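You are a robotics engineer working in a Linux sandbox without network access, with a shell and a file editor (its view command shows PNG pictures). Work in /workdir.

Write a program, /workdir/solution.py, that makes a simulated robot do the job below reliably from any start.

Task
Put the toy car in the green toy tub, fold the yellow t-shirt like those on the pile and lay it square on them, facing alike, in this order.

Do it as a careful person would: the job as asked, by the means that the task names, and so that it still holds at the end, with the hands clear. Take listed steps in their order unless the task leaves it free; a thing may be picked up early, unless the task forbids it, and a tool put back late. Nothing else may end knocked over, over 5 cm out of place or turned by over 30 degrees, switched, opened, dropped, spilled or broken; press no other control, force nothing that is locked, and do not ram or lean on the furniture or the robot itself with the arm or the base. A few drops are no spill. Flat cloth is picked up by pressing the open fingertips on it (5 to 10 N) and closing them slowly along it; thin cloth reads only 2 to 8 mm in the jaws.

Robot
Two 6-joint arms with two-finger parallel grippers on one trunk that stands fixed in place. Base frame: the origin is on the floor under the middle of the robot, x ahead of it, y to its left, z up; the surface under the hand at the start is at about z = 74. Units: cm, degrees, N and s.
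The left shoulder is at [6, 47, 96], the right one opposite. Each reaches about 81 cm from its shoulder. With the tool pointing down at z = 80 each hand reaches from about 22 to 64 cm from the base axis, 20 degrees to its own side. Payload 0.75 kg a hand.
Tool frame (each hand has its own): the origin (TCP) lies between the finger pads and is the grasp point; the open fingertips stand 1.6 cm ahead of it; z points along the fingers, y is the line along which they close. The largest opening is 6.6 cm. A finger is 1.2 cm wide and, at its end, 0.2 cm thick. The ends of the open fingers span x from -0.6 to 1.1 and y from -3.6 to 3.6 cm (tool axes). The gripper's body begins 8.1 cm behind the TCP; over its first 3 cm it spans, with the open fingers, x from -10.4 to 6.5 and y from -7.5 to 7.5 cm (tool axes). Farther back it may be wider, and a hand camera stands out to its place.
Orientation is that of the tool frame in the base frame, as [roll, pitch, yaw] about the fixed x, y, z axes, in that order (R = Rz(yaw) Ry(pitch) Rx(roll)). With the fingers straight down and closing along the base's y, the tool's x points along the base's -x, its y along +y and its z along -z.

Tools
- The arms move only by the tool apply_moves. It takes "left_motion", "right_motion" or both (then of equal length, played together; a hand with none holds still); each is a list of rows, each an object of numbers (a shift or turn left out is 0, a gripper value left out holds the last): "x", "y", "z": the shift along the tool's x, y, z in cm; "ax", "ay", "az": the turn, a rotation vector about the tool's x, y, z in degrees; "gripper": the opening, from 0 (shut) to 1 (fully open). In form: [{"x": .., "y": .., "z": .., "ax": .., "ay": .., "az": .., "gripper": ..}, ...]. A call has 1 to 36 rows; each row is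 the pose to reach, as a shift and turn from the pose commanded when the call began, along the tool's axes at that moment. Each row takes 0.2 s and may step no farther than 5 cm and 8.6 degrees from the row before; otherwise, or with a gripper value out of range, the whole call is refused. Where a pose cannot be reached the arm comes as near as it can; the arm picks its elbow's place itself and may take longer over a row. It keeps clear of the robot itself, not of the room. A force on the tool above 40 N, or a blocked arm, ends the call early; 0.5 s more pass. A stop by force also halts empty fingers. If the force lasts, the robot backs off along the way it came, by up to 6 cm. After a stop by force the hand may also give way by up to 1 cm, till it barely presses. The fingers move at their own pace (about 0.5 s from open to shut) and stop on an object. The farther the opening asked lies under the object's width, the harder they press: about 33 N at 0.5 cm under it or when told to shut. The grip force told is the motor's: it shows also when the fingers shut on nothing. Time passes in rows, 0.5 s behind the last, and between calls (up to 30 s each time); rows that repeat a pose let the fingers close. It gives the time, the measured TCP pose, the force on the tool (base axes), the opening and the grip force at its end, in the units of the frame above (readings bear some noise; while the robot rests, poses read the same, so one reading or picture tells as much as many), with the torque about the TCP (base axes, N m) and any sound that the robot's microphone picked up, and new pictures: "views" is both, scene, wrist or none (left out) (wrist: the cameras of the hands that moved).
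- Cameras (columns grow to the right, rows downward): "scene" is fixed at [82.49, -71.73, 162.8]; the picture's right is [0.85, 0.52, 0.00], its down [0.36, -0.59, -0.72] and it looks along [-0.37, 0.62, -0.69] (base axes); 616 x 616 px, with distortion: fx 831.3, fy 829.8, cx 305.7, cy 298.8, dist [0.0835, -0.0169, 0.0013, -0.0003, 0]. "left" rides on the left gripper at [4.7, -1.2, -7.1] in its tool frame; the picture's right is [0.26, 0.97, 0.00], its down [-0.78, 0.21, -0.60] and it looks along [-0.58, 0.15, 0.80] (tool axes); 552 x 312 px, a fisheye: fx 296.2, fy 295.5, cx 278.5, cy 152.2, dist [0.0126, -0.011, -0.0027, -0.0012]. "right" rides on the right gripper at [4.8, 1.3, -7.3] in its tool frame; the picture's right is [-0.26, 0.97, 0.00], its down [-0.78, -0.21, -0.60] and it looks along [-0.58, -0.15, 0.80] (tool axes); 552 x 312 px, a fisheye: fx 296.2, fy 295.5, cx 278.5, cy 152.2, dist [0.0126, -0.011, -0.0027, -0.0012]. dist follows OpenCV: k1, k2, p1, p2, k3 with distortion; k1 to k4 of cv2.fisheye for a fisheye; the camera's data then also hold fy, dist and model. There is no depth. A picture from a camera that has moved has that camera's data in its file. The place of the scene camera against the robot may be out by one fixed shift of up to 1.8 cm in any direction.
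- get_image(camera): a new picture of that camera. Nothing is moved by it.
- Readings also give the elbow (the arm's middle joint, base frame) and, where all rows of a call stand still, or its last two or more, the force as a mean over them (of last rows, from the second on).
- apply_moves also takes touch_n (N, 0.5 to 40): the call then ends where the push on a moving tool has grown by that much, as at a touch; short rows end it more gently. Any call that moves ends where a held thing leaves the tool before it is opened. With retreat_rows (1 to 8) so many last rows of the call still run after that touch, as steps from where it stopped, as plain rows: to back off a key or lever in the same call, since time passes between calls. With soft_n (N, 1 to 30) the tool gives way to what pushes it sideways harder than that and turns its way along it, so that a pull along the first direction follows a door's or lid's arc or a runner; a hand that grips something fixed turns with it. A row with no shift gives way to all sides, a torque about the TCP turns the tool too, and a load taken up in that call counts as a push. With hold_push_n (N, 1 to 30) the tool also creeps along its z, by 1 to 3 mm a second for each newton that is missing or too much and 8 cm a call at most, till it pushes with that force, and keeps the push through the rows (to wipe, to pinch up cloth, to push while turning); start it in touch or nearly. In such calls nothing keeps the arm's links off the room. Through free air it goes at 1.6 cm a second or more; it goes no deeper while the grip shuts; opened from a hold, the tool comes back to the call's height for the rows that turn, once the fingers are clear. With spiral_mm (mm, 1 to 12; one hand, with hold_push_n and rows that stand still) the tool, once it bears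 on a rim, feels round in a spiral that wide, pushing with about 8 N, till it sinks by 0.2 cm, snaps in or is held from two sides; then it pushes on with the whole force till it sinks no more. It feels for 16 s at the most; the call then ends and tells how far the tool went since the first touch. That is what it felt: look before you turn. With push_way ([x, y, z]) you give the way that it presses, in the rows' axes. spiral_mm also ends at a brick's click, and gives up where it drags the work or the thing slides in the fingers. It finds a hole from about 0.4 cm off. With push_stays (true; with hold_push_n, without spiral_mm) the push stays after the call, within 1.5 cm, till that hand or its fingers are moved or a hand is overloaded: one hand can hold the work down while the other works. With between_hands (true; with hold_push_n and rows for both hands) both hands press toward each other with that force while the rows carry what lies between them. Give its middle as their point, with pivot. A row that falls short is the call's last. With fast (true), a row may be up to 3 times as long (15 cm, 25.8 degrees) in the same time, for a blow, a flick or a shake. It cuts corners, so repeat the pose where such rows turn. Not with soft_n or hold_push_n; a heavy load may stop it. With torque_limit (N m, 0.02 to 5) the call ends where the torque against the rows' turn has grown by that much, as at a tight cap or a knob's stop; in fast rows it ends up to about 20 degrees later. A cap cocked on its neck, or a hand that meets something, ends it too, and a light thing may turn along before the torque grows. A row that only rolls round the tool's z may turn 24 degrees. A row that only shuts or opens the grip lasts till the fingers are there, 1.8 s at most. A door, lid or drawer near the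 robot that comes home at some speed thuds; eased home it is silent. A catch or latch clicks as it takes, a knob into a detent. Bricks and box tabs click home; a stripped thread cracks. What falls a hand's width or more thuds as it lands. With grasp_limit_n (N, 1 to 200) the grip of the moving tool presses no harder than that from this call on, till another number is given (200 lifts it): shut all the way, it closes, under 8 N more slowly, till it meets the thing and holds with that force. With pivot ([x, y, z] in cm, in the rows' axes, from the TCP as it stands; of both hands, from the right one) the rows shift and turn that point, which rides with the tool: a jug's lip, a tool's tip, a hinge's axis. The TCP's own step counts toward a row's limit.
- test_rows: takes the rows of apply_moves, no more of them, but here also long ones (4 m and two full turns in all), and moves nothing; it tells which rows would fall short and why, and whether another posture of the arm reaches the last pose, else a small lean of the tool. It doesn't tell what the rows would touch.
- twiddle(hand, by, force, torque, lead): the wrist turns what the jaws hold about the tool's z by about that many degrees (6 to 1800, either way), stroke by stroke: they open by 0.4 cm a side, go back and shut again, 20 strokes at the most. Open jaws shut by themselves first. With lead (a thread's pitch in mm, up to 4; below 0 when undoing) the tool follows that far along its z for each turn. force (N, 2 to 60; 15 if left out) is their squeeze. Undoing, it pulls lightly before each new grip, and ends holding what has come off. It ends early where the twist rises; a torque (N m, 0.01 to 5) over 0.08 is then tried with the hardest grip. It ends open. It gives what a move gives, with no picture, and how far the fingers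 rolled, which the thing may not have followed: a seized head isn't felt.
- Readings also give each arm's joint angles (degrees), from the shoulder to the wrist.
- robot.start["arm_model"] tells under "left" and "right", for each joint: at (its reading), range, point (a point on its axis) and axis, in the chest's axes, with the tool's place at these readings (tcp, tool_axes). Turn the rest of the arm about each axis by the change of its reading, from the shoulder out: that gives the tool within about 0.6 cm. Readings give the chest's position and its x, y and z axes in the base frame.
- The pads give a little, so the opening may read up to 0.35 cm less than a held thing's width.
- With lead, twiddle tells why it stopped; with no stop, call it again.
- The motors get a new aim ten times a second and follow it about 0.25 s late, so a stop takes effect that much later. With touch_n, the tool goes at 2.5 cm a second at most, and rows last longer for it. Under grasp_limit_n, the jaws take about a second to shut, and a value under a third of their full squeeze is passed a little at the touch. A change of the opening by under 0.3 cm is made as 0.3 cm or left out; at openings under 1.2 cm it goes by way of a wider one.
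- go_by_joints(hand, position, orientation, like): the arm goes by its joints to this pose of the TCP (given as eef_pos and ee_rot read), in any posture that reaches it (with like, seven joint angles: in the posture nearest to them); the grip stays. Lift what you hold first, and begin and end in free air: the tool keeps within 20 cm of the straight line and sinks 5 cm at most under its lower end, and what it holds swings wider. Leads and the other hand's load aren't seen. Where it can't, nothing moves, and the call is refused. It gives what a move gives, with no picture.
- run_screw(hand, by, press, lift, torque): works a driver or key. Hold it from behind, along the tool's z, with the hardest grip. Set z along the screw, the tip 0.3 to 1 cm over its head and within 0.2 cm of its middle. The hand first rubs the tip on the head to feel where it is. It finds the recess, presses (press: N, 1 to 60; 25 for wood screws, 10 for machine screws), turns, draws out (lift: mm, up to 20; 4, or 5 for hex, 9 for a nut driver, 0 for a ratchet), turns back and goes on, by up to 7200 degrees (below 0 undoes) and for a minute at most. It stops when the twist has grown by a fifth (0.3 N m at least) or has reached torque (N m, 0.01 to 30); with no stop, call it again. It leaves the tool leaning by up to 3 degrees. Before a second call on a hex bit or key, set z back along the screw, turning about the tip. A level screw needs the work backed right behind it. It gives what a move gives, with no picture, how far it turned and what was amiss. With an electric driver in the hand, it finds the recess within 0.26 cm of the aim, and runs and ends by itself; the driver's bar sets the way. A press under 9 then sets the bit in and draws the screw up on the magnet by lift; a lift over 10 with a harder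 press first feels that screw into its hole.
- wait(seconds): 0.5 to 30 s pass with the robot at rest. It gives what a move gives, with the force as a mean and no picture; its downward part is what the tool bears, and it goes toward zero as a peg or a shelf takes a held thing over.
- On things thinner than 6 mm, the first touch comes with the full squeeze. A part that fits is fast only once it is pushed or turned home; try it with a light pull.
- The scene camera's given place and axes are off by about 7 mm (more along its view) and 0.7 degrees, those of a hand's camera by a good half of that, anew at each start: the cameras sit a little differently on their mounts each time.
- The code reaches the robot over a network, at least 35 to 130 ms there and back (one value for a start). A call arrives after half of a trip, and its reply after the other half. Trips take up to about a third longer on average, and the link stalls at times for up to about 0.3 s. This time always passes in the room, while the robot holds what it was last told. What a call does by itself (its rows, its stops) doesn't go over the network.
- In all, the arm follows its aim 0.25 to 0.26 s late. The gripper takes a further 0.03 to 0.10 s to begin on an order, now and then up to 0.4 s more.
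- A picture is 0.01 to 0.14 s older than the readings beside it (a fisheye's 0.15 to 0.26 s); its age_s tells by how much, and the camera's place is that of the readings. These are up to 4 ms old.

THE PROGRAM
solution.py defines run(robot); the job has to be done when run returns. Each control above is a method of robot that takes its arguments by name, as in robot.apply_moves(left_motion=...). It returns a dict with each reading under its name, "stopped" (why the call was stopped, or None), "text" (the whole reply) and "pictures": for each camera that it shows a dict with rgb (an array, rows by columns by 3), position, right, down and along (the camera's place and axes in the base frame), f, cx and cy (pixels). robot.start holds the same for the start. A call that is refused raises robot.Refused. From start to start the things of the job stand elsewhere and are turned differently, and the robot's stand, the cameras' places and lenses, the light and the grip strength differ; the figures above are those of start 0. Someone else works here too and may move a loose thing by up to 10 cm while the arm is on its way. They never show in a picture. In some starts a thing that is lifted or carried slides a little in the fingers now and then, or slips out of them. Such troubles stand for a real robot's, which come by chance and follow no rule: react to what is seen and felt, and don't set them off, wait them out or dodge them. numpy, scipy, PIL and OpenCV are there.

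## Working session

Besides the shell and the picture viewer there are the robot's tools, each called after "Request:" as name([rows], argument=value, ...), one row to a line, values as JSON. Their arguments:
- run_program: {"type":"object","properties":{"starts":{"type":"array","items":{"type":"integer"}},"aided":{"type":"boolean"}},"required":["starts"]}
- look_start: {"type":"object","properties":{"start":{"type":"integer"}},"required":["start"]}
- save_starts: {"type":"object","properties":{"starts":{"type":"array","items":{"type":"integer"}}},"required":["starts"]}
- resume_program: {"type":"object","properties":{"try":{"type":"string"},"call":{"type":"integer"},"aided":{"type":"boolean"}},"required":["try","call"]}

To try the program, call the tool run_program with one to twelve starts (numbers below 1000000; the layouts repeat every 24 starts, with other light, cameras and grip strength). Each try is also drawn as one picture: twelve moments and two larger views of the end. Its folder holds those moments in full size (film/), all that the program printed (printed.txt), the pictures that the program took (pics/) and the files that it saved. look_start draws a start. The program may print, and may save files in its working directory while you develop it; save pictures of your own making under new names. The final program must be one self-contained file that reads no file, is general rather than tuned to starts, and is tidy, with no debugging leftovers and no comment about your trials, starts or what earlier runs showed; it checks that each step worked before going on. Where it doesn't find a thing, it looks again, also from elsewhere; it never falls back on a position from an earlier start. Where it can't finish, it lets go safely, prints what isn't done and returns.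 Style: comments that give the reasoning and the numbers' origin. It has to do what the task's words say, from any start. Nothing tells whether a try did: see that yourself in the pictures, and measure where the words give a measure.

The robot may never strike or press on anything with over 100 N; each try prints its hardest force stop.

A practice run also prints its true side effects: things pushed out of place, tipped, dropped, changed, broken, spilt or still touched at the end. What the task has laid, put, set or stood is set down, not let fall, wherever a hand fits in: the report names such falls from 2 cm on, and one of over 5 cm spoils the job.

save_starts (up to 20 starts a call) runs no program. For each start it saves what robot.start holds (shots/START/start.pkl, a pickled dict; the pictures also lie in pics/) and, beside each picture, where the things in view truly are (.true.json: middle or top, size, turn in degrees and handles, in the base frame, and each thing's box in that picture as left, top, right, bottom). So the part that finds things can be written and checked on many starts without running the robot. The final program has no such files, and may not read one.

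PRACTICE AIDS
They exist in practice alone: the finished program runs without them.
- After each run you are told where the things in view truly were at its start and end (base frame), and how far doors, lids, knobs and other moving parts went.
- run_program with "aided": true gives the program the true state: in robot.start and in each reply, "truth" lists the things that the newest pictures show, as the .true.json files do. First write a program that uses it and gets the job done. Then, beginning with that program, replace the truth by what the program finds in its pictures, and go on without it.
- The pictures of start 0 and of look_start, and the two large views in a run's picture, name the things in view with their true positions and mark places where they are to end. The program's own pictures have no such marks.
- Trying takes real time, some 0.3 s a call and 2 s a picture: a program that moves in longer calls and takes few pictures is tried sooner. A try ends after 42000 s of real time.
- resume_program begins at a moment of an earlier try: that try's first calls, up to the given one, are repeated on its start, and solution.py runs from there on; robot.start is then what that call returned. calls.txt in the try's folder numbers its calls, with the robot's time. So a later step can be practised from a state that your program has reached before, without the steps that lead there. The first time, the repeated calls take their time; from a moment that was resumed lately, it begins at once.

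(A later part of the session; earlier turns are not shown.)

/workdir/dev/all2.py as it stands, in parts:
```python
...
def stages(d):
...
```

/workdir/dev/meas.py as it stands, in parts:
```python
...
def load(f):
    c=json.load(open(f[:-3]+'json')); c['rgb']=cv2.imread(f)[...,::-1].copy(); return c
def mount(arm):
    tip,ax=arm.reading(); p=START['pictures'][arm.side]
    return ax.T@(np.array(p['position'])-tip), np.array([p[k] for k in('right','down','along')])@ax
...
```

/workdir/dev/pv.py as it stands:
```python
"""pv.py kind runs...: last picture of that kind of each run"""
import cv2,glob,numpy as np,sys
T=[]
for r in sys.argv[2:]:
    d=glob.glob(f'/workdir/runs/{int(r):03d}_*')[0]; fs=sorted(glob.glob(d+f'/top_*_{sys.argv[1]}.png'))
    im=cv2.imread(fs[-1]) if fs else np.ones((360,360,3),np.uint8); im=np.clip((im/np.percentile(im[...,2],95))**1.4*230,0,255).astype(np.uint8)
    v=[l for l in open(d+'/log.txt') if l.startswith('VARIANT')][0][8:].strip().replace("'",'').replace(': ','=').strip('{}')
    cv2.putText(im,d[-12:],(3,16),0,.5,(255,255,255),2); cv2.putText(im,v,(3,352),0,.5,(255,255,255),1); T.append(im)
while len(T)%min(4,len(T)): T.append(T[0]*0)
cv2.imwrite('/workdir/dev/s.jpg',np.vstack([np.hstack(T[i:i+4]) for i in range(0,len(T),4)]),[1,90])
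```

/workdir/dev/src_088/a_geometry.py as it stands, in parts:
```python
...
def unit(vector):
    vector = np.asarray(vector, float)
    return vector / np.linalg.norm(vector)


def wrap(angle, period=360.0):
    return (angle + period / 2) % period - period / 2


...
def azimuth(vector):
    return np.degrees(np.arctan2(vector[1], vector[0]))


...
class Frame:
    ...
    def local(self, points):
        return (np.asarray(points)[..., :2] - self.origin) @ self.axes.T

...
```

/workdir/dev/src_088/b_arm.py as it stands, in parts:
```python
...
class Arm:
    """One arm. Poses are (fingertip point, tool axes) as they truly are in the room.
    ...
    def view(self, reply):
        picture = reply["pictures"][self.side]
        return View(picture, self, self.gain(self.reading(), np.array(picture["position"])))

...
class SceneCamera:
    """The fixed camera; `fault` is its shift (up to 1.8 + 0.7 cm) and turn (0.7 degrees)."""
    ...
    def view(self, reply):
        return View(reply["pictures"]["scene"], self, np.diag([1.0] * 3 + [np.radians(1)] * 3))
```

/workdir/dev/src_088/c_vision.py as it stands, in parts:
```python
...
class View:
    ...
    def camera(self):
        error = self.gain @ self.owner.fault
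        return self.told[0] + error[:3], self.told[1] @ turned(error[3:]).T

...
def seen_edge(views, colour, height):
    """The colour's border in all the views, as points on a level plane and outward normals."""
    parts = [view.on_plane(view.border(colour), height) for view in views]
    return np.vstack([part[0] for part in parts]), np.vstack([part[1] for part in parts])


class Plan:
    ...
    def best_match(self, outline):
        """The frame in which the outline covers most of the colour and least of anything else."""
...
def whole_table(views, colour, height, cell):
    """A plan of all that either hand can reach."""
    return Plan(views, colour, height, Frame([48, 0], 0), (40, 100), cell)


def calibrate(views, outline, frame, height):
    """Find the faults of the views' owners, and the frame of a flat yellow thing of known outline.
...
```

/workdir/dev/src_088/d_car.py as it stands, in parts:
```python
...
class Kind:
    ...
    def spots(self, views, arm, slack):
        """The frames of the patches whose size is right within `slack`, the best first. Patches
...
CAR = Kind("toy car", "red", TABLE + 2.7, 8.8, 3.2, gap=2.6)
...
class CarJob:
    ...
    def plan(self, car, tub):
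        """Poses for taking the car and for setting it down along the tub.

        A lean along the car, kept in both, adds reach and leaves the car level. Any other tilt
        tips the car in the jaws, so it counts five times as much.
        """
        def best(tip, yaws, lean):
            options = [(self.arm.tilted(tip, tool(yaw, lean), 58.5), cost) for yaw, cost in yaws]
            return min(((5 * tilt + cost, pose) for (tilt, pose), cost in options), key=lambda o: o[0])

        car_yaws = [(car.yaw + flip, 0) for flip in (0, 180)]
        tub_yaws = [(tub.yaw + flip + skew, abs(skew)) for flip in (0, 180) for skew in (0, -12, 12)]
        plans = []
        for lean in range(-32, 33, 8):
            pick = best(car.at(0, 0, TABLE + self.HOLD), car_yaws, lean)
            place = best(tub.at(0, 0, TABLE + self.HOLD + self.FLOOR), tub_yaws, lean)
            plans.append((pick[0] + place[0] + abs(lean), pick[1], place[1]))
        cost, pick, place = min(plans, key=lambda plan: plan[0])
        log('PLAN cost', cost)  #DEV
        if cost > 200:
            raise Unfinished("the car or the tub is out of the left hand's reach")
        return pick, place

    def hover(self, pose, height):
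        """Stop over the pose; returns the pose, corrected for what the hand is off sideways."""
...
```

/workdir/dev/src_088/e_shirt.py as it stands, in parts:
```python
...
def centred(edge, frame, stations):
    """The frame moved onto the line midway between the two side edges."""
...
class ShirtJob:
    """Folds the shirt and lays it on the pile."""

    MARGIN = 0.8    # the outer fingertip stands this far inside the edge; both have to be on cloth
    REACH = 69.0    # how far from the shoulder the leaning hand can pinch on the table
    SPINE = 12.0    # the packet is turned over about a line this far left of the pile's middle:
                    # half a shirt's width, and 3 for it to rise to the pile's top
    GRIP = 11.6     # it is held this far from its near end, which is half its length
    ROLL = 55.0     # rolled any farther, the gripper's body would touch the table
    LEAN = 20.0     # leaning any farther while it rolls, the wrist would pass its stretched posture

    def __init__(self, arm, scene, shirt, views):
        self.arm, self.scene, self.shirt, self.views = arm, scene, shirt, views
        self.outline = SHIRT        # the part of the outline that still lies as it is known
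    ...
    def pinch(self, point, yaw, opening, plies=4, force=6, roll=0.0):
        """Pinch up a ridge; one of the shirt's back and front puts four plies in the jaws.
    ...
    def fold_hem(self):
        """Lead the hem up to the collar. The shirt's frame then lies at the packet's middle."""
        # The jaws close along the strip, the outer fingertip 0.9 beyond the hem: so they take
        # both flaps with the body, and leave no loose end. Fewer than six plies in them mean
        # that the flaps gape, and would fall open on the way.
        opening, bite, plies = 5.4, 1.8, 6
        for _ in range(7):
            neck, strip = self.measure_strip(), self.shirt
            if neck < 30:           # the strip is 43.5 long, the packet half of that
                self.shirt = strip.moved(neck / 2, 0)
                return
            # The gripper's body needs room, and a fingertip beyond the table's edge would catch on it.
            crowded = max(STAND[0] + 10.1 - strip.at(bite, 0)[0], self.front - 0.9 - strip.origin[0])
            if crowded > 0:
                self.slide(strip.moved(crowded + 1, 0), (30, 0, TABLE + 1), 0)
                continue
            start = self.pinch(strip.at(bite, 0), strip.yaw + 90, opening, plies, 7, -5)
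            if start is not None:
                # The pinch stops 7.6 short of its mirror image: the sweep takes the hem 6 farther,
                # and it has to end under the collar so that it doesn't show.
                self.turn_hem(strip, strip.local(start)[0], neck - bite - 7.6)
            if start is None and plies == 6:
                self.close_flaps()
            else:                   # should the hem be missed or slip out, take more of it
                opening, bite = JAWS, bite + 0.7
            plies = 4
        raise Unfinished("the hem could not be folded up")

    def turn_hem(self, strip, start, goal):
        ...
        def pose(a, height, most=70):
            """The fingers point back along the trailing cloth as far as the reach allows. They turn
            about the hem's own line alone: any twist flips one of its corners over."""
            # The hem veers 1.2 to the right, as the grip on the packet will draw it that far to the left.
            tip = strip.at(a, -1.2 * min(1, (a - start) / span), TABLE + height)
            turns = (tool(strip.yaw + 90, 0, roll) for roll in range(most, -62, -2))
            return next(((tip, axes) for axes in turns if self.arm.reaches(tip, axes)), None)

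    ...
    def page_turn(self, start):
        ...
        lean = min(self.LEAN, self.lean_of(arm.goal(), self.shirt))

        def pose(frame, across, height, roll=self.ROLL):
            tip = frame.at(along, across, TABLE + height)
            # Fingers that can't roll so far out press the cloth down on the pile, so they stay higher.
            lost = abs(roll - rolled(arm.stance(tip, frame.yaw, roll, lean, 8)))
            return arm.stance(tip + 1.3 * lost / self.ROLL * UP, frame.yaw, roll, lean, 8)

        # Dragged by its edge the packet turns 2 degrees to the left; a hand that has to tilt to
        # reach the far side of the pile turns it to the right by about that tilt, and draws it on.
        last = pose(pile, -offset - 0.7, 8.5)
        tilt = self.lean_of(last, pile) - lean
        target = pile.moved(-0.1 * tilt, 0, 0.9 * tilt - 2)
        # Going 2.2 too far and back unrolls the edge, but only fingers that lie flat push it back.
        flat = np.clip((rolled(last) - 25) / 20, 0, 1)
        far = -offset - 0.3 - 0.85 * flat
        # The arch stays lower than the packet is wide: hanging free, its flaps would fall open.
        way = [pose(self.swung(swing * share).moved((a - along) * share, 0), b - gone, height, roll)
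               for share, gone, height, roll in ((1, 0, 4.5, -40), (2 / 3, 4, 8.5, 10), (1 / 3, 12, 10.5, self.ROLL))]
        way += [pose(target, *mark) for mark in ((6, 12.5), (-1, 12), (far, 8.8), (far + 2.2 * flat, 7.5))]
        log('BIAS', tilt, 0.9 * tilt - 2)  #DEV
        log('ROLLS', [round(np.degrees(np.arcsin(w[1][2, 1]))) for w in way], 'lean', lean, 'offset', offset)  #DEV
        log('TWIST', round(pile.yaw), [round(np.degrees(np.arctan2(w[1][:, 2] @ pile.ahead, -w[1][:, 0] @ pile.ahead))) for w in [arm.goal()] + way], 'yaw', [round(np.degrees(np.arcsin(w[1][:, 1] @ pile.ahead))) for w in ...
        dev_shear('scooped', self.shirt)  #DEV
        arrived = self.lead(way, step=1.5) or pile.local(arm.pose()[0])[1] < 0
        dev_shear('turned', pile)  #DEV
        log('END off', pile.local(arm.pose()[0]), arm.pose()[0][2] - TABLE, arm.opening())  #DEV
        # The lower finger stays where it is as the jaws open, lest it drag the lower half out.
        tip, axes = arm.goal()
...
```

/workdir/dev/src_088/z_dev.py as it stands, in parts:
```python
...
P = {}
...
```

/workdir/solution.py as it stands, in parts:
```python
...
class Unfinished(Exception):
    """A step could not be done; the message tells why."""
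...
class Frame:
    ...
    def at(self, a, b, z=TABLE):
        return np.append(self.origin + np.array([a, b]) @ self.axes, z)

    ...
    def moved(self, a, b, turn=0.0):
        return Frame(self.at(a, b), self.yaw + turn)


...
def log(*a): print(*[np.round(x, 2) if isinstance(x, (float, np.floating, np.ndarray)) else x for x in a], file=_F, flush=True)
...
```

```bash
cd /workdir; python3 dev/pv.py packet 90 96 100 101; grep -h -E "^(PINCH|AT)" runs/10[01]*/log.txt
cat > dev/rot2.py <<'E'
"""turn of the laid shirt (by its near edge and its left edge) at the first and last look"""
import sys,glob,numpy as np,pickle
sys.path.insert(0,'/workdir/dev'); import meas,all2
S=meas.S
def ang(v,pile,z):
    e=S.seen_edge([v],'yellow',z); P=pile.local(e[0]); N=e[1]@pile.axes.T
    m=(N[:,0]<-.6)&(P[:,0]<-7)&(np.abs(P[:,1])<6); near=-np.degrees(np.arctan(np.polyfit(P[m,1],P[m,0],1)[0]))
    m=(N[:,1]>.6)&(P[:,1]>4)&(np.abs(P[:,0])<8); c=np.polyfit(P[m,0],P[m,1],1)
    return near,np.degrees(np.arctan(c[0])),c[1]
def one(d):
    pile,strip,pk,side,laid=all2.stages(d)
    return int(d.split('start')[1]),pile.origin,pile.yaw,S.wrap(side[-1][2].yaw-pile.yaw),pile.local(side[-1][2].origin),ang(laid[0][1],pile,79.2),ang(laid[-1][1],pile,79.2),len(laid)-1
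if __name__=='__main__':
    from multiprocessing import Pool
    ds=[d for r in sys.argv[1:] for d in sorted(glob.glob(f'/workdir/keep/{r}_start*'))]
    R=sorted(Pool(2).map(one,ds),key=lambda o:(o[0]%24,o[0])); pickle.dump(R,open('/workdir/dev/rot2.pkl','wb'))
    for s,o,y,sw,p,a,b,n in R: print('L%-2d'%(s%24),s,o.round(),'yaw %3d'%y,'swing %3d'%sw,p.round(1),'| first near %5.1f left %5.1f b %.1f'%a,'| last near %5.1f left %5.1f b %.1f'%b,n)
    print(np.mean([r[5]+r[6] for r in R],0).round(1),np.std([r[5]+r[6] for r in R],0).round(1))
E
OMP_NUM_THREADS=1 python3 dev/rot2.py 082 086 087 088 089
```

```text
PINCH 0.5 32.7
AT [2.07 0.8 ] op 0.5
PINCH 0.5 32.8
AT [1.9  1.18] op 0.5
L0  384 [ 47. -66.] yaw -18 swing   0 [ 0.8 23.8] | first near  -1.9 left   2.1 b 8.3 | last near  -2.9 left  -0.4 b 7.8 1
L0  408 [ 47. -67.] yaw -18 swing   1 [-0.1 23.6] | first near  -3.9 left  -2.7 b 9.3 | last near  -2.2 left  -2.2 b 8.9 1
L0  432 [ 47. -66.] yaw -18 swing   3 [ 0.  23.8] | first near   0.4 left  -0.7 b 9.1 | last near   0.5 left  -1.8 b 8.6 1
L1  385 [ 51. -60.] yaw   8 swing   0 [ 0.7 23.9] | first near  -0.4 left   1.7 b 8.5 | last near  -0.6 left  -0.8 b 7.8 1
L1  409 [ 51. -60.] yaw   8 swing   0 [ 0.3 24. ] | first near   0.1 left  -0.1 b 9.1 | last near  -0.6 left  -2.0 b 8.7 1
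L1  433 [ 51. -60.] yaw   9 swing   1 [ 0.4 23.7] | first near  -1.7 left   1.2 b 9.2 | last near  -2.9 left  -1.9 b 8.3 1
L2  386 [ 37. -68.] yaw  -5 swing   0 [ 0.6 23.8] | first near  -2.7 left   9.7 b 8.0 | last near  -3.7 left   6.7 b 7.6 1
L2  410 [ 37. -68.] yaw  -5 swing   0 [-0.  23.8] | first near  -2.2 left   0.2 b 7.7 | last near  -2.3 left   0.3 b 7.6 1
L2  434 [ 36. -68.] yaw  -5 swing   0 [ 0.5 23.6] | first near  -4.9 left  -7.5 b 8.3 | last near  -6.0 left  -8.1 b 8.1 1
L3  387 [ 45. -66.] yaw  19 swing   0 [ 0.2 24.2] | first near  -5.2 left  -3.0 b 9.7 | last near  -5.1 left  -3.0 b 9.5 1
L3  411 [ 45. -66.] yaw  18 swing   1 [ 0.8 24.1] | first near  -3.2 left   3.7 b 8.7 | last near  -3.3 left   3.1 b 8.0 1
L3  435 [ 45. -66.] yaw  18 swing   0 [ 0.2 24. ] | first near  -1.1 left   3.3 b 8.3 | last near  -1.7 left   1.7 b 7.9 1
L4  388 [ 49. -59.] yaw  -5 swing   1 [ 0.1 23.8] | first near  -3.6 left   3.1 b 9.1 | last near  -7.1 left  -0.6 b 8.2 1
L4  412 [ 50. -59.] yaw  -5 swing   0 [ 0.3 23.5] | first near   3.0 left  -0.5 b 9.6 | last near   2.2 left  -0.2 b 9.1 1
L4  436 [ 50. -59.] yaw  -5 swing   0 [ 0.1 23.9] | first near  -5.1 left   0.6 b 9.1 | last near  -6.0 left  -2.7 b 8.2 1
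L5  389 [ 51. -63.] yaw  19 swing   0 [ 0.6 23.9] | first near  -0.2 left   4.1 b 10.1 | last near   0.7 left   3.1 b 9.3 1
L5  413 [ 51. -63.] yaw  18 swing   0 [ 0.8 24. ] | first near  -4.3 left   0.7 b 9.8 | last near  -5.0 left  -0.7 b 9.5 1
L5  437 [ 50. -63.] yaw  18 swing   0 [ 0.4 24. ] | first near   3.3 left   7.3 b 8.6 | last near   2.8 left   3.6 b 7.8 1
L6  390 [ 52. -72.] yaw   7 swing   1 [ 0.3 23.9] | first near  -3.2 left  -1.0 b 9.8 | last near  -4.8 left  -1.8 b 9.0 1
L6  414 [ 52. -72.] yaw   8 swing   0 [ 0.1 23.8] | first near  -3.2 left   0.7 b 9.1 | last near  -3.7 left  -1.6 b 8.7 1
L6  438 [ 52. -71.] yaw   8 swing   0 [ 0.7 23.9] | first near  -3.4 left   3.5 b 9.2 | last near  -4.2 left   2.3 b 8.9 1
L7  391 [ 57. -56.] yaw   4 swing   0 [ 0.  23.8] | first near   5.6 left   6.2 b 9.9 | last near   0.5 left   3.7 b 9.0 4
L7  415 [ 57. -56.] yaw   4 swing   0 [-0.  24.1] | first near  -1.9 left   1.5 b 8.1 | last near  -2.5 left   0.2 b 8.2 1
L7  439 [ 57. -56.] yaw   4 swing   0 [ 0.3 23.8] | first near  -6.8 left  -3.4 b 9.4 | last near  -6.9 left  -1.6 b 8.8 1
L8  392 [ 37. -62.] yaw   1 swing   0 [ 0.  23.9] | first near  -1.2 left  -0.2 b 9.1 | last near  -0.8 left  -2.0 b 8.7 1
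L8  416 [ 37. -62.] yaw   0 swing   0 [ 0.5 23.7] | first near  -0.7 left   0.9 b 9.4 | last near  -1.0 left  -0.0 b 8.9 1
L8  440 [ 37. -62.] yaw   1 swing   1 [ 0.4 23.6] | first near   3.2 left   4.3 b 8.9 | last near   2.6 left   3.6 b 8.5 1
L9  393 [ 43. -60.] yaw -11 swing   1 [ 0.6 23.7] | first near  -0.6 left   1.1 b 7.9 | last near  -0.7 left  -0.5 b 7.3 1
L9  417 [ 42. -60.] yaw -12 swing   0 [ 0.9 23.7] | first near   5.6 left   6.5 b 7.6 | last near   4.9 left   3.5 b 7.5 1
L9  441 [ 43. -60.] yaw -11 swing   0 [ 0.1 23.7] | first near   0.9 left   4.2 b 9.2 | last near   0.3 left   3.2 b 8.1 1
L10 394 [ 46. -67.] yaw  -4 swing   0 [-0.3 23.9] | first near   0.3 left   2.8 b 9.4 | last near  -0.1 left   3.9 b 8.9 1
L10 418 [ 46. -67.] yaw  -4 swing   2 [-0.2 23.9] | first near   0.4 left   4.9 b 9.8 | last near  -0.7 left   1.7 b 9.3 1
L10 442 [ 46. -67.] yaw  -4 swing   0 [ 1.3 24.1] | first near  -2.2 left   0.3 b 9.4 | last near  -1.9 left  -1.9 b 8.8 1
L11 395 [ 48. -73.] yaw  28 swing   0 [ 0.5 23.9] | first near   5.9 left  14.2 b 8.7 | last near   4.1 left  10.7 b 7.6 2
L11 419 [ 48. -74.] yaw  27 swing  -1 [ 0.2 23.9] | first near  -1.7 left   4.7 b 7.6 | last near  -2.1 left   4.3 b 7.5 1
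L11 443 [ 48. -74.] yaw  27 swing   0 [ 0.2 24.1] | first near   1.8 left   7.1 b 9.2 | last near   1.5 left   6.4 b 8.7 1
L12 396 [ 40. -51.] yaw -20 swing  15 [-2.9 23.1] | first near  -1.2 left   0.3 b 9.2 | last near   0.1 left  -2.2 b 8.2 1
L12 420 [ 40. -51.] yaw -20 swing  12 [-2.1 23.6] | first near   4.1 left   4.7 b 8.2 | last near   2.7 left   3.4 b 7.8 1
L13 397 [ 41. -64.] yaw  15 swing   0 [ 0.4 24. ] | first near   1.3 left   3.6 b 9.2 | last near   0.2 left   0.6 b 8.8 1
L13 421 [ 41. -64.] yaw  15 swing   0 [ 0.6 23.9] | first near  -5.4 left  -3.4 b 8.6 | last near  -6.5 left  -3.7 b 8.1 1
L14 398 [ 50. -62.] yaw  13 swing   1 [ 0.2 23.8] | first near   4.9 left   6.7 b 9.4 | last near   3.6 left   5.2 b 9.0 1
L14 422 [ 50. -62.] yaw  12 swing  -2 [ 0.  23.9] | first near  -5.4 left   1.9 b 9.3 | last near  -5.9 left   1.6 b 9.1 1
L15 399 [ 43. -60.] yaw   4 swing   0 [ 0.6 23.9] | first near  -1.5 left   2.5 b 9.5 | last near  -3.3 left   0.2 b 8.9 1
L15 423 [ 43. -60.] yaw   4 swing   0 [ 0.5 24.1] | first near  -0.3 left   4.6 b 10.1 | last near  -1.5 left   3.2 b 9.2 1
L16 400 [ 41. -64.] yaw  -4 swing   2 [ 0.3 24. ] | first near  -4.2 left  -0.7 b 10.0 | last near  -3.6 left  -1.5 b 9.5 2
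L16 424 [ 41. -64.] yaw  -4 swing   0 [ 0.  23.5] | first near   0.4 left   0.3 b 9.2 | last near   0.2 left  -0.6 b 8.7 1
L17 401 [ 52. -64.] yaw   7 swing   0 [ 0.6 23.8] | first near  -7.6 left   0.1 b 9.2 | last near  -6.8 left  -0.2 b 8.6 1
L17 425 [ 53. -64.] yaw   7 swing   0 [ 0.6 23.8] | first near   6.3 left   5.8 b 9.9 | last near   5.6 left   3.4 b 9.1 1
L18 402 [ 42. -60.] yaw  14 swing   1 [ 0.1 23.8] | first near  -3.6 left   3.6 b 9.2 | last near  -4.1 left   1.5 b 8.6 1
L18 426 [ 42. -60.] yaw  14 swing   0 [-0.2 24. ] | first near  -5.2 left   0.7 b 8.8 | last near  -5.2 left   1.0 b 8.5 1
L19 403 [ 45. -67.] yaw -12 swing   0 [ 0.4 23.8] | first near   1.6 left   6.2 b 9.1 | last near  -0.8 left   2.3 b 8.3 1
L19 427 [ 45. -66.] yaw -12 swing   2 [ 0.8 24. ] | first near   2.2 left   3.2 b 8.9 | last near   1.2 left   3.1 b 8.6 1
L20 404 [ 49. -54.] yaw   3 swing   0 [ 0.5 23.8] | first near   0.7 left   4.7 b 8.6 | last near  -1.2 left   0.6 b 7.9 1
L20 428 [ 49. -54.] yaw   3 swing   0 [ 0.3 23.9] | first near   2.1 left   2.7 b 8.7 | last near   0.7 left  -0.8 b 8.3 1
L21 405 [ 41. -55.] yaw  19 swing  -1 [ 1.1 24. ] | first near  -0.6 left   3.8 b 9.3 | last near  -1.7 left   0.8 b 8.8 1
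L21 429 [ 41. -55.] yaw  19 swing   0 [ 0.8 24. ] | first near  -7.5 left   2.5 b 10.1 | last near  -8.4 left  -0.0 b 9.1 2
L22 406 [ 49. -70.] yaw  14 swing   0 [ 0.1 23.9] | first near  -4.6 left  -3.0 b 8.0 | last near  -4.4 left  -2.2 b 7.5 1
L22 430 [ 50. -70.] yaw  14 swing   0 [ 0.4 24. ] | first near   3.9 left   3.8 b 9.0 | last near   1.9 left   3.3 b 8.2 1
L23 407 [ 42. -68.] yaw -19 swing   2 [ 1.  23.6] | first near   5.7 left   8.3 b 8.2 | last near   4.8 left   5.3 b 7.8 1
L23 431 [ 42. -68.] yaw -19 swing   0 [ 0.6 23.7] | first near  -1.1 left   1.0 b 9.3 | last near  -1.7 left  -2.4 b 8.6 1
[-0.8  2.4  9.  -1.5  0.8  8.5] [3.5 3.5 0.6 3.3 3.  0.6]
```

View /workdir/dev/s.jpg

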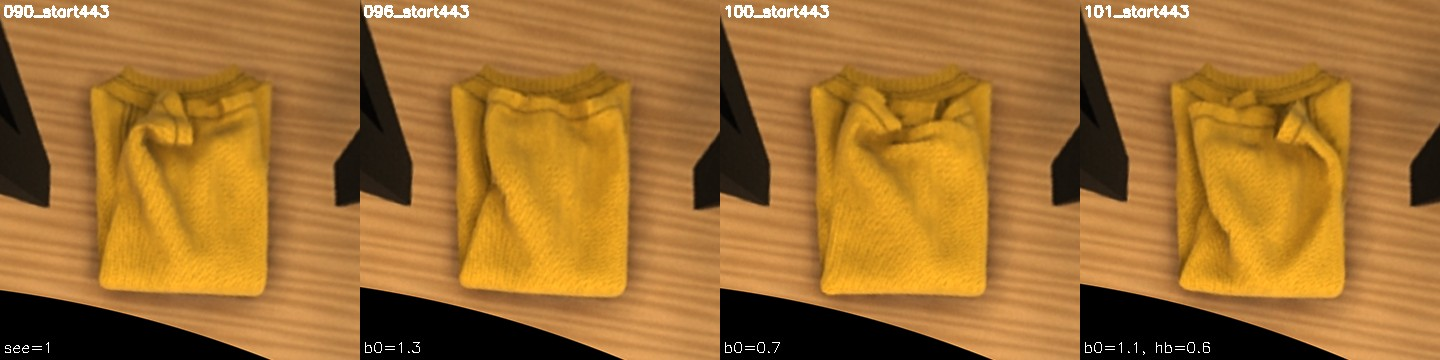

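```bash
cd /workdir && python3 - <<'E'
import pickle,numpy as np,glob
R=pickle.load(open('dev/rot2.pkl','rb'))
ear={412,413,415,416,417,441,443,420,422,403,427,405,430,407}
for n,f in (('ear',lambda s:s in ear),('flat',lambda s:s not in ear)):
    x=np.array([(r[6][0]+r[6][1])/2 for r in R if f(r[0])]); print(n,len(x),x.mean().round(2),x.std().round(2))
import collections
c=collections.defaultdict(list)
for d in sorted(glob.glob('keep/0[78]*')): c[len(glob.glob(d+'/*_scene.png'))].append(int(d.split('start')[1]))
import sys; sys.path.insert(0,'dev')
out=[]
for d in sorted(glob.glob('keep/0[78]*')):
    last=max(int(f[-12:-9]) for f in glob.glob(d+'/*_left.png')); n=sum(0<int(f[-13:-10])<last for f in glob.glob(d+'/*_scene.png'))
    if n!=3: out.append((int(d.split('start')[1]),int(d.split('start')[1])%24,n))
print(len(glob.glob('keep/0[78]*')),out)
E
```

```text
ear 14 1.24 2.35
flat 46 -0.84 2.74
120 [(293, 5, 5), (310, 22, 4), (317, 5, 5), (319, 7, 4), (353, 17, 5), (387, 3, 5), (390, 6, 7), (401, 17, 4), (413, 5, 5), (418, 10, 5), (422, 14, 4), (425, 17, 4), (437, 5, 5)]
```

```bash
cd /workdir && cat > dev/cg.py <<'E'
"""where the car's middle lay along the tool's x in each hover picture, and whether that grip was kept"""
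import sys,glob,numpy as np,os,json
sys.path.insert(0,'/workdir/dev'); import meas
S=meas.S
def one(d):
    l,r,sc=S.Arm(meas.R,'left'),S.Arm(meas.R,'right'),S.SceneCamera(meas.R)
    RV=[meas.view(r,f) for f in sorted(glob.glob(d+'/*_right.png'))[:5]]; LV=[meas.view(l,f) for f in sorted(glob.glob(d+'/*_left.png'))]
    vs=[sc.view({'pictures':{'scene':meas.load(d+'/000_scene.png')}}),LV[0],RV[0]]
    sh=S.whole_table(vs,'yellow',S.CLOTH,1.).best_match(S.SHIRT); S.calibrate(vs+RV[1:5]+LV[1:3],S.SHIRT,sh,S.CLOTH)
    lens,M=meas.mount(l); H=[]
    for v in LV[3:]:
        pos,C=v.camera(); ax=np.array(C).T@M; tip=pos-ax@lens
        if tip[2]<83:
            f=S.CAR.spots([v],l,6)
            if f:
                x=S.unit(ax[:,0]*[1,1,0]); H.append([round(float((np.append(f[0].origin,0)-tip)@x),2),round(float(np.degrees(np.arcsin(ax[:,2]@x)))),round(S.azimuth(x))])
    return int(d.split('start')[1]),H
if __name__=='__main__':
    from multiprocessing import Pool
    R=sorted(Pool(2).map(one,sorted(glob.glob('/workdir/keep/0[78]*'))),key=lambda o:(o[0]%24,o[0]))
    for L in range(24): print('L%d'%L,' '.join('%d%s'%(s,H) for s,H in R if s%24==L))
E
OMP_NUM_THREADS=1 python3 dev/cg.py
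```

```text
L0 288[[-0.16, 16, -172]] 312[[-0.12, -1, -171]] 336[[-0.94, 8, -171]] 384[[-0.3, 0, -172]] 408[[-0.25, 0, -172]] 432[[-0.18, 8, -171]]
L1 289[[-0.85, 33, -85]] 361[[-0.17, 33, -84]] 385[[0.29, 32, -87]] 409[[0.15, 32, -84]] 433[[-0.72, 33, -86]]
L2 290[[-0.33, 0, -104]] 362[[-0.04, 0, -106]] 386[[-0.47, 1, -105]] 410[[-0.05, 0, -105]] 434[[-0.18, 1, -106]]
L3 291[[-0.56, -16, -26]] 363[[-1.18, -16, -28]] 387[[-0.97, -15, -28], [-0.53, -15, -24]] 411[[-1.25, -15, -28]] 435[[-1.07, -15, -28]]
L4 292[[-0.52, 0, -27]] 364[[-0.69, 1, -26]] 388[[-0.08, 1, -27]] 412[[-0.16, 1, -25]] 436[[-0.48, 1, -25]]
L5 293[[0.27, 31, -65], [0.83, 31, -65], [-0.11, 31, -68]] 317[[0.39, 33, -64], [0.82, 33, -66], [-0.21, 33, -66]] 341[[-0.9, 33, -66]] 389[[-0.2, 33, -65]] 413[[-0.03, 33, -66], [0.43, 33, -70], [-0.4, 32, -68]] 437[[-0.24, 33, -67], [0.24, 33, -63], [-0.75, 33, -61]]
L6 294[[-0.64, 32, -120]] 318[[-0.39, 32, -119]] 342[[-0.95, 33, -120]] 390[[-1.01, 32, -120], [-1.49, 32, -116], [-1.02, 32, -113]] 414[[-0.78, 32, -120]] 438[[-0.15, 32, -120]]
L7 295[[0.04, 0, 142]] 319[[2.69, 0, 141], [-0.25, 0, 144]] 343[[-0.38, 1, 141]] 391[[-0.08, 0, 141]] 415[[0.03, 0, 142]] 439[[-0.23, 0, 141]]
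L8 296[[0.48, -1, 133]] 368[[-0.35, 1, 133]] 392[[-0.19, 1, 133]] 416[[-0.13, 1, 133]] 440[[-0.23, 1, 135]]
L9 297[[0.15, 8, -73]] 369[[-0.46, 9, -74]] 393[[-0.07, 9, -76]] 417[[-1.07, 9, -75]] 441[[-0.53, 9, -74]]
L10 298[[0.14, 0, -145]] 322[[-0.3, 8, -147]] 346[[-0.19, 8, -147]] 394[[-0.25, 0, -146]] 418[[-0.68, 1, -147], [-0.36, 0, -148]] 442[[-0.85, 8, -147]]
L11 299[[0.2, 24, -99]] 323[[-0.23, 24, -89]] 347[[-0.21, 24, -89]] 395[[0.12, 24, -100]] 419[[-0.33, 24, -95]] 443[[-0.64, 24, -97]]
L12 300[[0.14, 0, -102]] 324[[-0.37, 0, -102]] 348[[-0.4, 1, -101]] 396[[-0.32, 0, -102]] 420[[-0.36, 0, -101]]
L13 301[[-0.13, 0, -173]] 373[[-0.16, 0, -174]] 397[[-0.26, 0, -175]] 421[[-0.02, 0, -174]]
L14 302[[-0.24, 0, -31]] 326[[-0.43, 1, -29]] 350[[-0.42, 0, -30]] 398[[-0.65, 1, -29]] 422[[-1.43, 0, -29], [-0.18, 1, -29]]
L15 303[[-0.66, 1, 124]] 375[[-0.22, 0, 124]] 399[[-0.08, 0, 124]] 423[[-0.1, 0, 125]]
L16 304[[-0.2, 24, -160]] 376[[0.68, 23, -160]] 400[[-0.01, 24, -161]] 424[[-0.18, 24, -158]]
L17 305[[0.05, 0, -60]] 329[[-0.3, 1, -60]] 353[[-2.72, 1, -59], [-0.29, 1, -62], [-0.32, 1, -8]] 401[[-7.18, 1, -60], [-0.11, 1, -56]] 425[[-4.99, 1, -61], [-0.51, 1, -56]]
L18 306[[0.13, 9, 133]] 378[[0.57, 15, 133]] 402[[0.25, 15, 133]] 426[[0.39, 15, 133]]
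L19 307[[0.13, 17, -25]] 331[[-0.35, 17, -26]] 355[[-0.09, 16, -25]] 403[[-0.39, 17, -25]] 427[[0.09, 17, -26]]
L20 308[[-0.38, 0, -154]] 380[[-0.38, 0, -154]] 404[[-0.12, 0, -154]] 428[[-0.33, 0, -154]]
L21 309[[-0.18, 0, -164]] 333[[-0.08, -1, -164]] 357[[-0.35, 0, -166]] 405[[-0.24, 0, -166]] 429[[-0.19, 0, -166]]
L22 310[[-0.72, 17, -20], [-0.21, 16, -126]] 334[[-0.18, 17, -20]] 358[[-0.45, 16, -21]] 406[[-0.07, 17, -21]] 430[[-0.86, 17, -21]]
L23 311[[-0.32, 1, 120]] 383[[-0.32, -1, 121]] 407[[-0.38, -1, 121]] 431[[-0.2, -1, 121]]
```

```bash
cd /workdir && python3 - <<'E'
def sub(f,a,b):
    s=open(f).read(); assert s.count(a)==1,(f,a); open(f,'w').write(s.replace(a,b))
f='dev/src/d_car.py'
sub(f,'''            raise Unfinished("the car or the tub is out of the left hand's reach")
        return pick, place
''','''            raise Unfinished("the car or the tub is out of the left hand's reach")
        # Leaning fingers have to pass between the wheels, so it is their pads, 0.8 behind the tips, that are centred.
        return (pick[0] + 0.8 * (pick[1][:, 2] @ car.ahead) * car.ahead, pick[1]), place
''')
f='dev/src/e_shirt.py'
sub(f,'''    SPINE = 12.0 ''','''    ASIDE = 0.6     # the hem is held this far left of its middle, or its looser left side curls in;
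                    # at twice that, the right side does
    SPINE = 12.0 ''')
sub(f,"start = self.pinch(strip.at(bite, 0), strip.yaw + 90","start = self.pinch(strip.at(bite, self.ASIDE), strip.yaw + 90")
sub(f,"tip = strip.at(a, -1.2 * min(1,","tip = strip.at(a, self.ASIDE - 1.2 * min(1,")
sub(f,"the packet turns 2 degrees to the left","the packet turns 1.5 degrees to the left")
sub(f,"pile.moved(-0.1 * tilt, 0, 0.9 * tilt - 2)","pile.moved(-0.1 * tilt, 0, 0.9 * tilt - 1.5)")
sub(f,"log('BIAS', tilt, 0.9 * tilt - 2)","log('BIAS', tilt, 0.9 * tilt - 1.5)")
E
python3 dev/build.py final; diff dev/final_088.py solution.py; awk 'length>120' solution.py | wc -l; grep -c -E "DEV|dev_|log\(" solution.py; cat dev/fk.sh; L="3 5 6" dev/fk.sh; cp solution.py dev/final_102.py; cp -r dev/src dev/src_102
```

```text
708c708,709
<         return pick, place
---
>         # Leaning fingers have to pass between the wheels, so it is their pads, 0.8 behind the tips, that are centred.
>         return (pick[0] + 0.8 * (pick[1][:, 2] @ car.ahead) * car.ahead, pick[1]), place
814a816,817
>     ASIDE = 0.6     # the hem is held this far left of its middle, or its looser left side curls in;
>                     # at twice that, the right side does
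1106c1109
<             start = self.pinch(strip.at(bite, 0), strip.yaw + 90, opening, plies, 7, -5)
---
>             start = self.pinch(strip.at(bite, self.ASIDE), strip.yaw + 90, opening, plies, 7, -5)
1124c1127
<             tip = strip.at(a, -1.2 * min(1, (a - start) / span), TABLE + height)
---
>             tip = strip.at(a, self.ASIDE - 1.2 * min(1, (a - start) / span), TABLE + height)
1209c1212
<         # Dragged by its edge the packet turns 2 degrees to the left; a hand that has to tilt to
---
>         # Dragged by its edge the packet turns 1.5 degrees to the left; a hand that has to tilt to
1213c1216
<         target = pile.moved(-0.1 * tilt, 0, 0.9 * tilt - 2)
---
>         target = pile.moved(-0.1 * tilt, 0, 0.9 * tilt - 1.5)
0
1
#!/bin/bash
# dry run of solution.py on the given layouts (default all), in parallel; prints warnings and chosen log lines
L=${L:-$(seq 0 23)}
echo $L | tr ' ' '\n' | xargs -P $(nproc) -I{} sh -c 'FK=/tmp/fk/{} OMP_NUM_THREADS=1 OPENBLAS_NUM_THREADS=1 python3 /workdir/dev/fake.py {} > /tmp/fk/out{}.txt 2>&1'
for n in $L; do echo "$(tail -4 /tmp/fk/out$n.txt | tr '\n' ' ') $(grep -hE "${1:-NOT DONE}" /tmp/fk/$n/log.txt 2>/dev/null | tr '\n' ' ')" | cut -c1-260; done
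The shirt is folded to 21.7 x 18.0 cm and lies within 0.1 cm of the pile's edges. 3 t 266 stage 6  
The shirt is folded to 21.7 x 18.0 cm and lies within 0.2 cm of the pile's edges. 5 t 261 stage 6  
The shirt is folded to 21.6 x 18.0 cm and lies within 0.2 cm of the pile's edges. 6 t 259 stage 6  
```

```bash
cd /workdir && grep -n -E "DEV|dev_|log\(" solution.py
```

```text
423:        redness, yellowness = np.log(red / green), np.log(green / blue)
```

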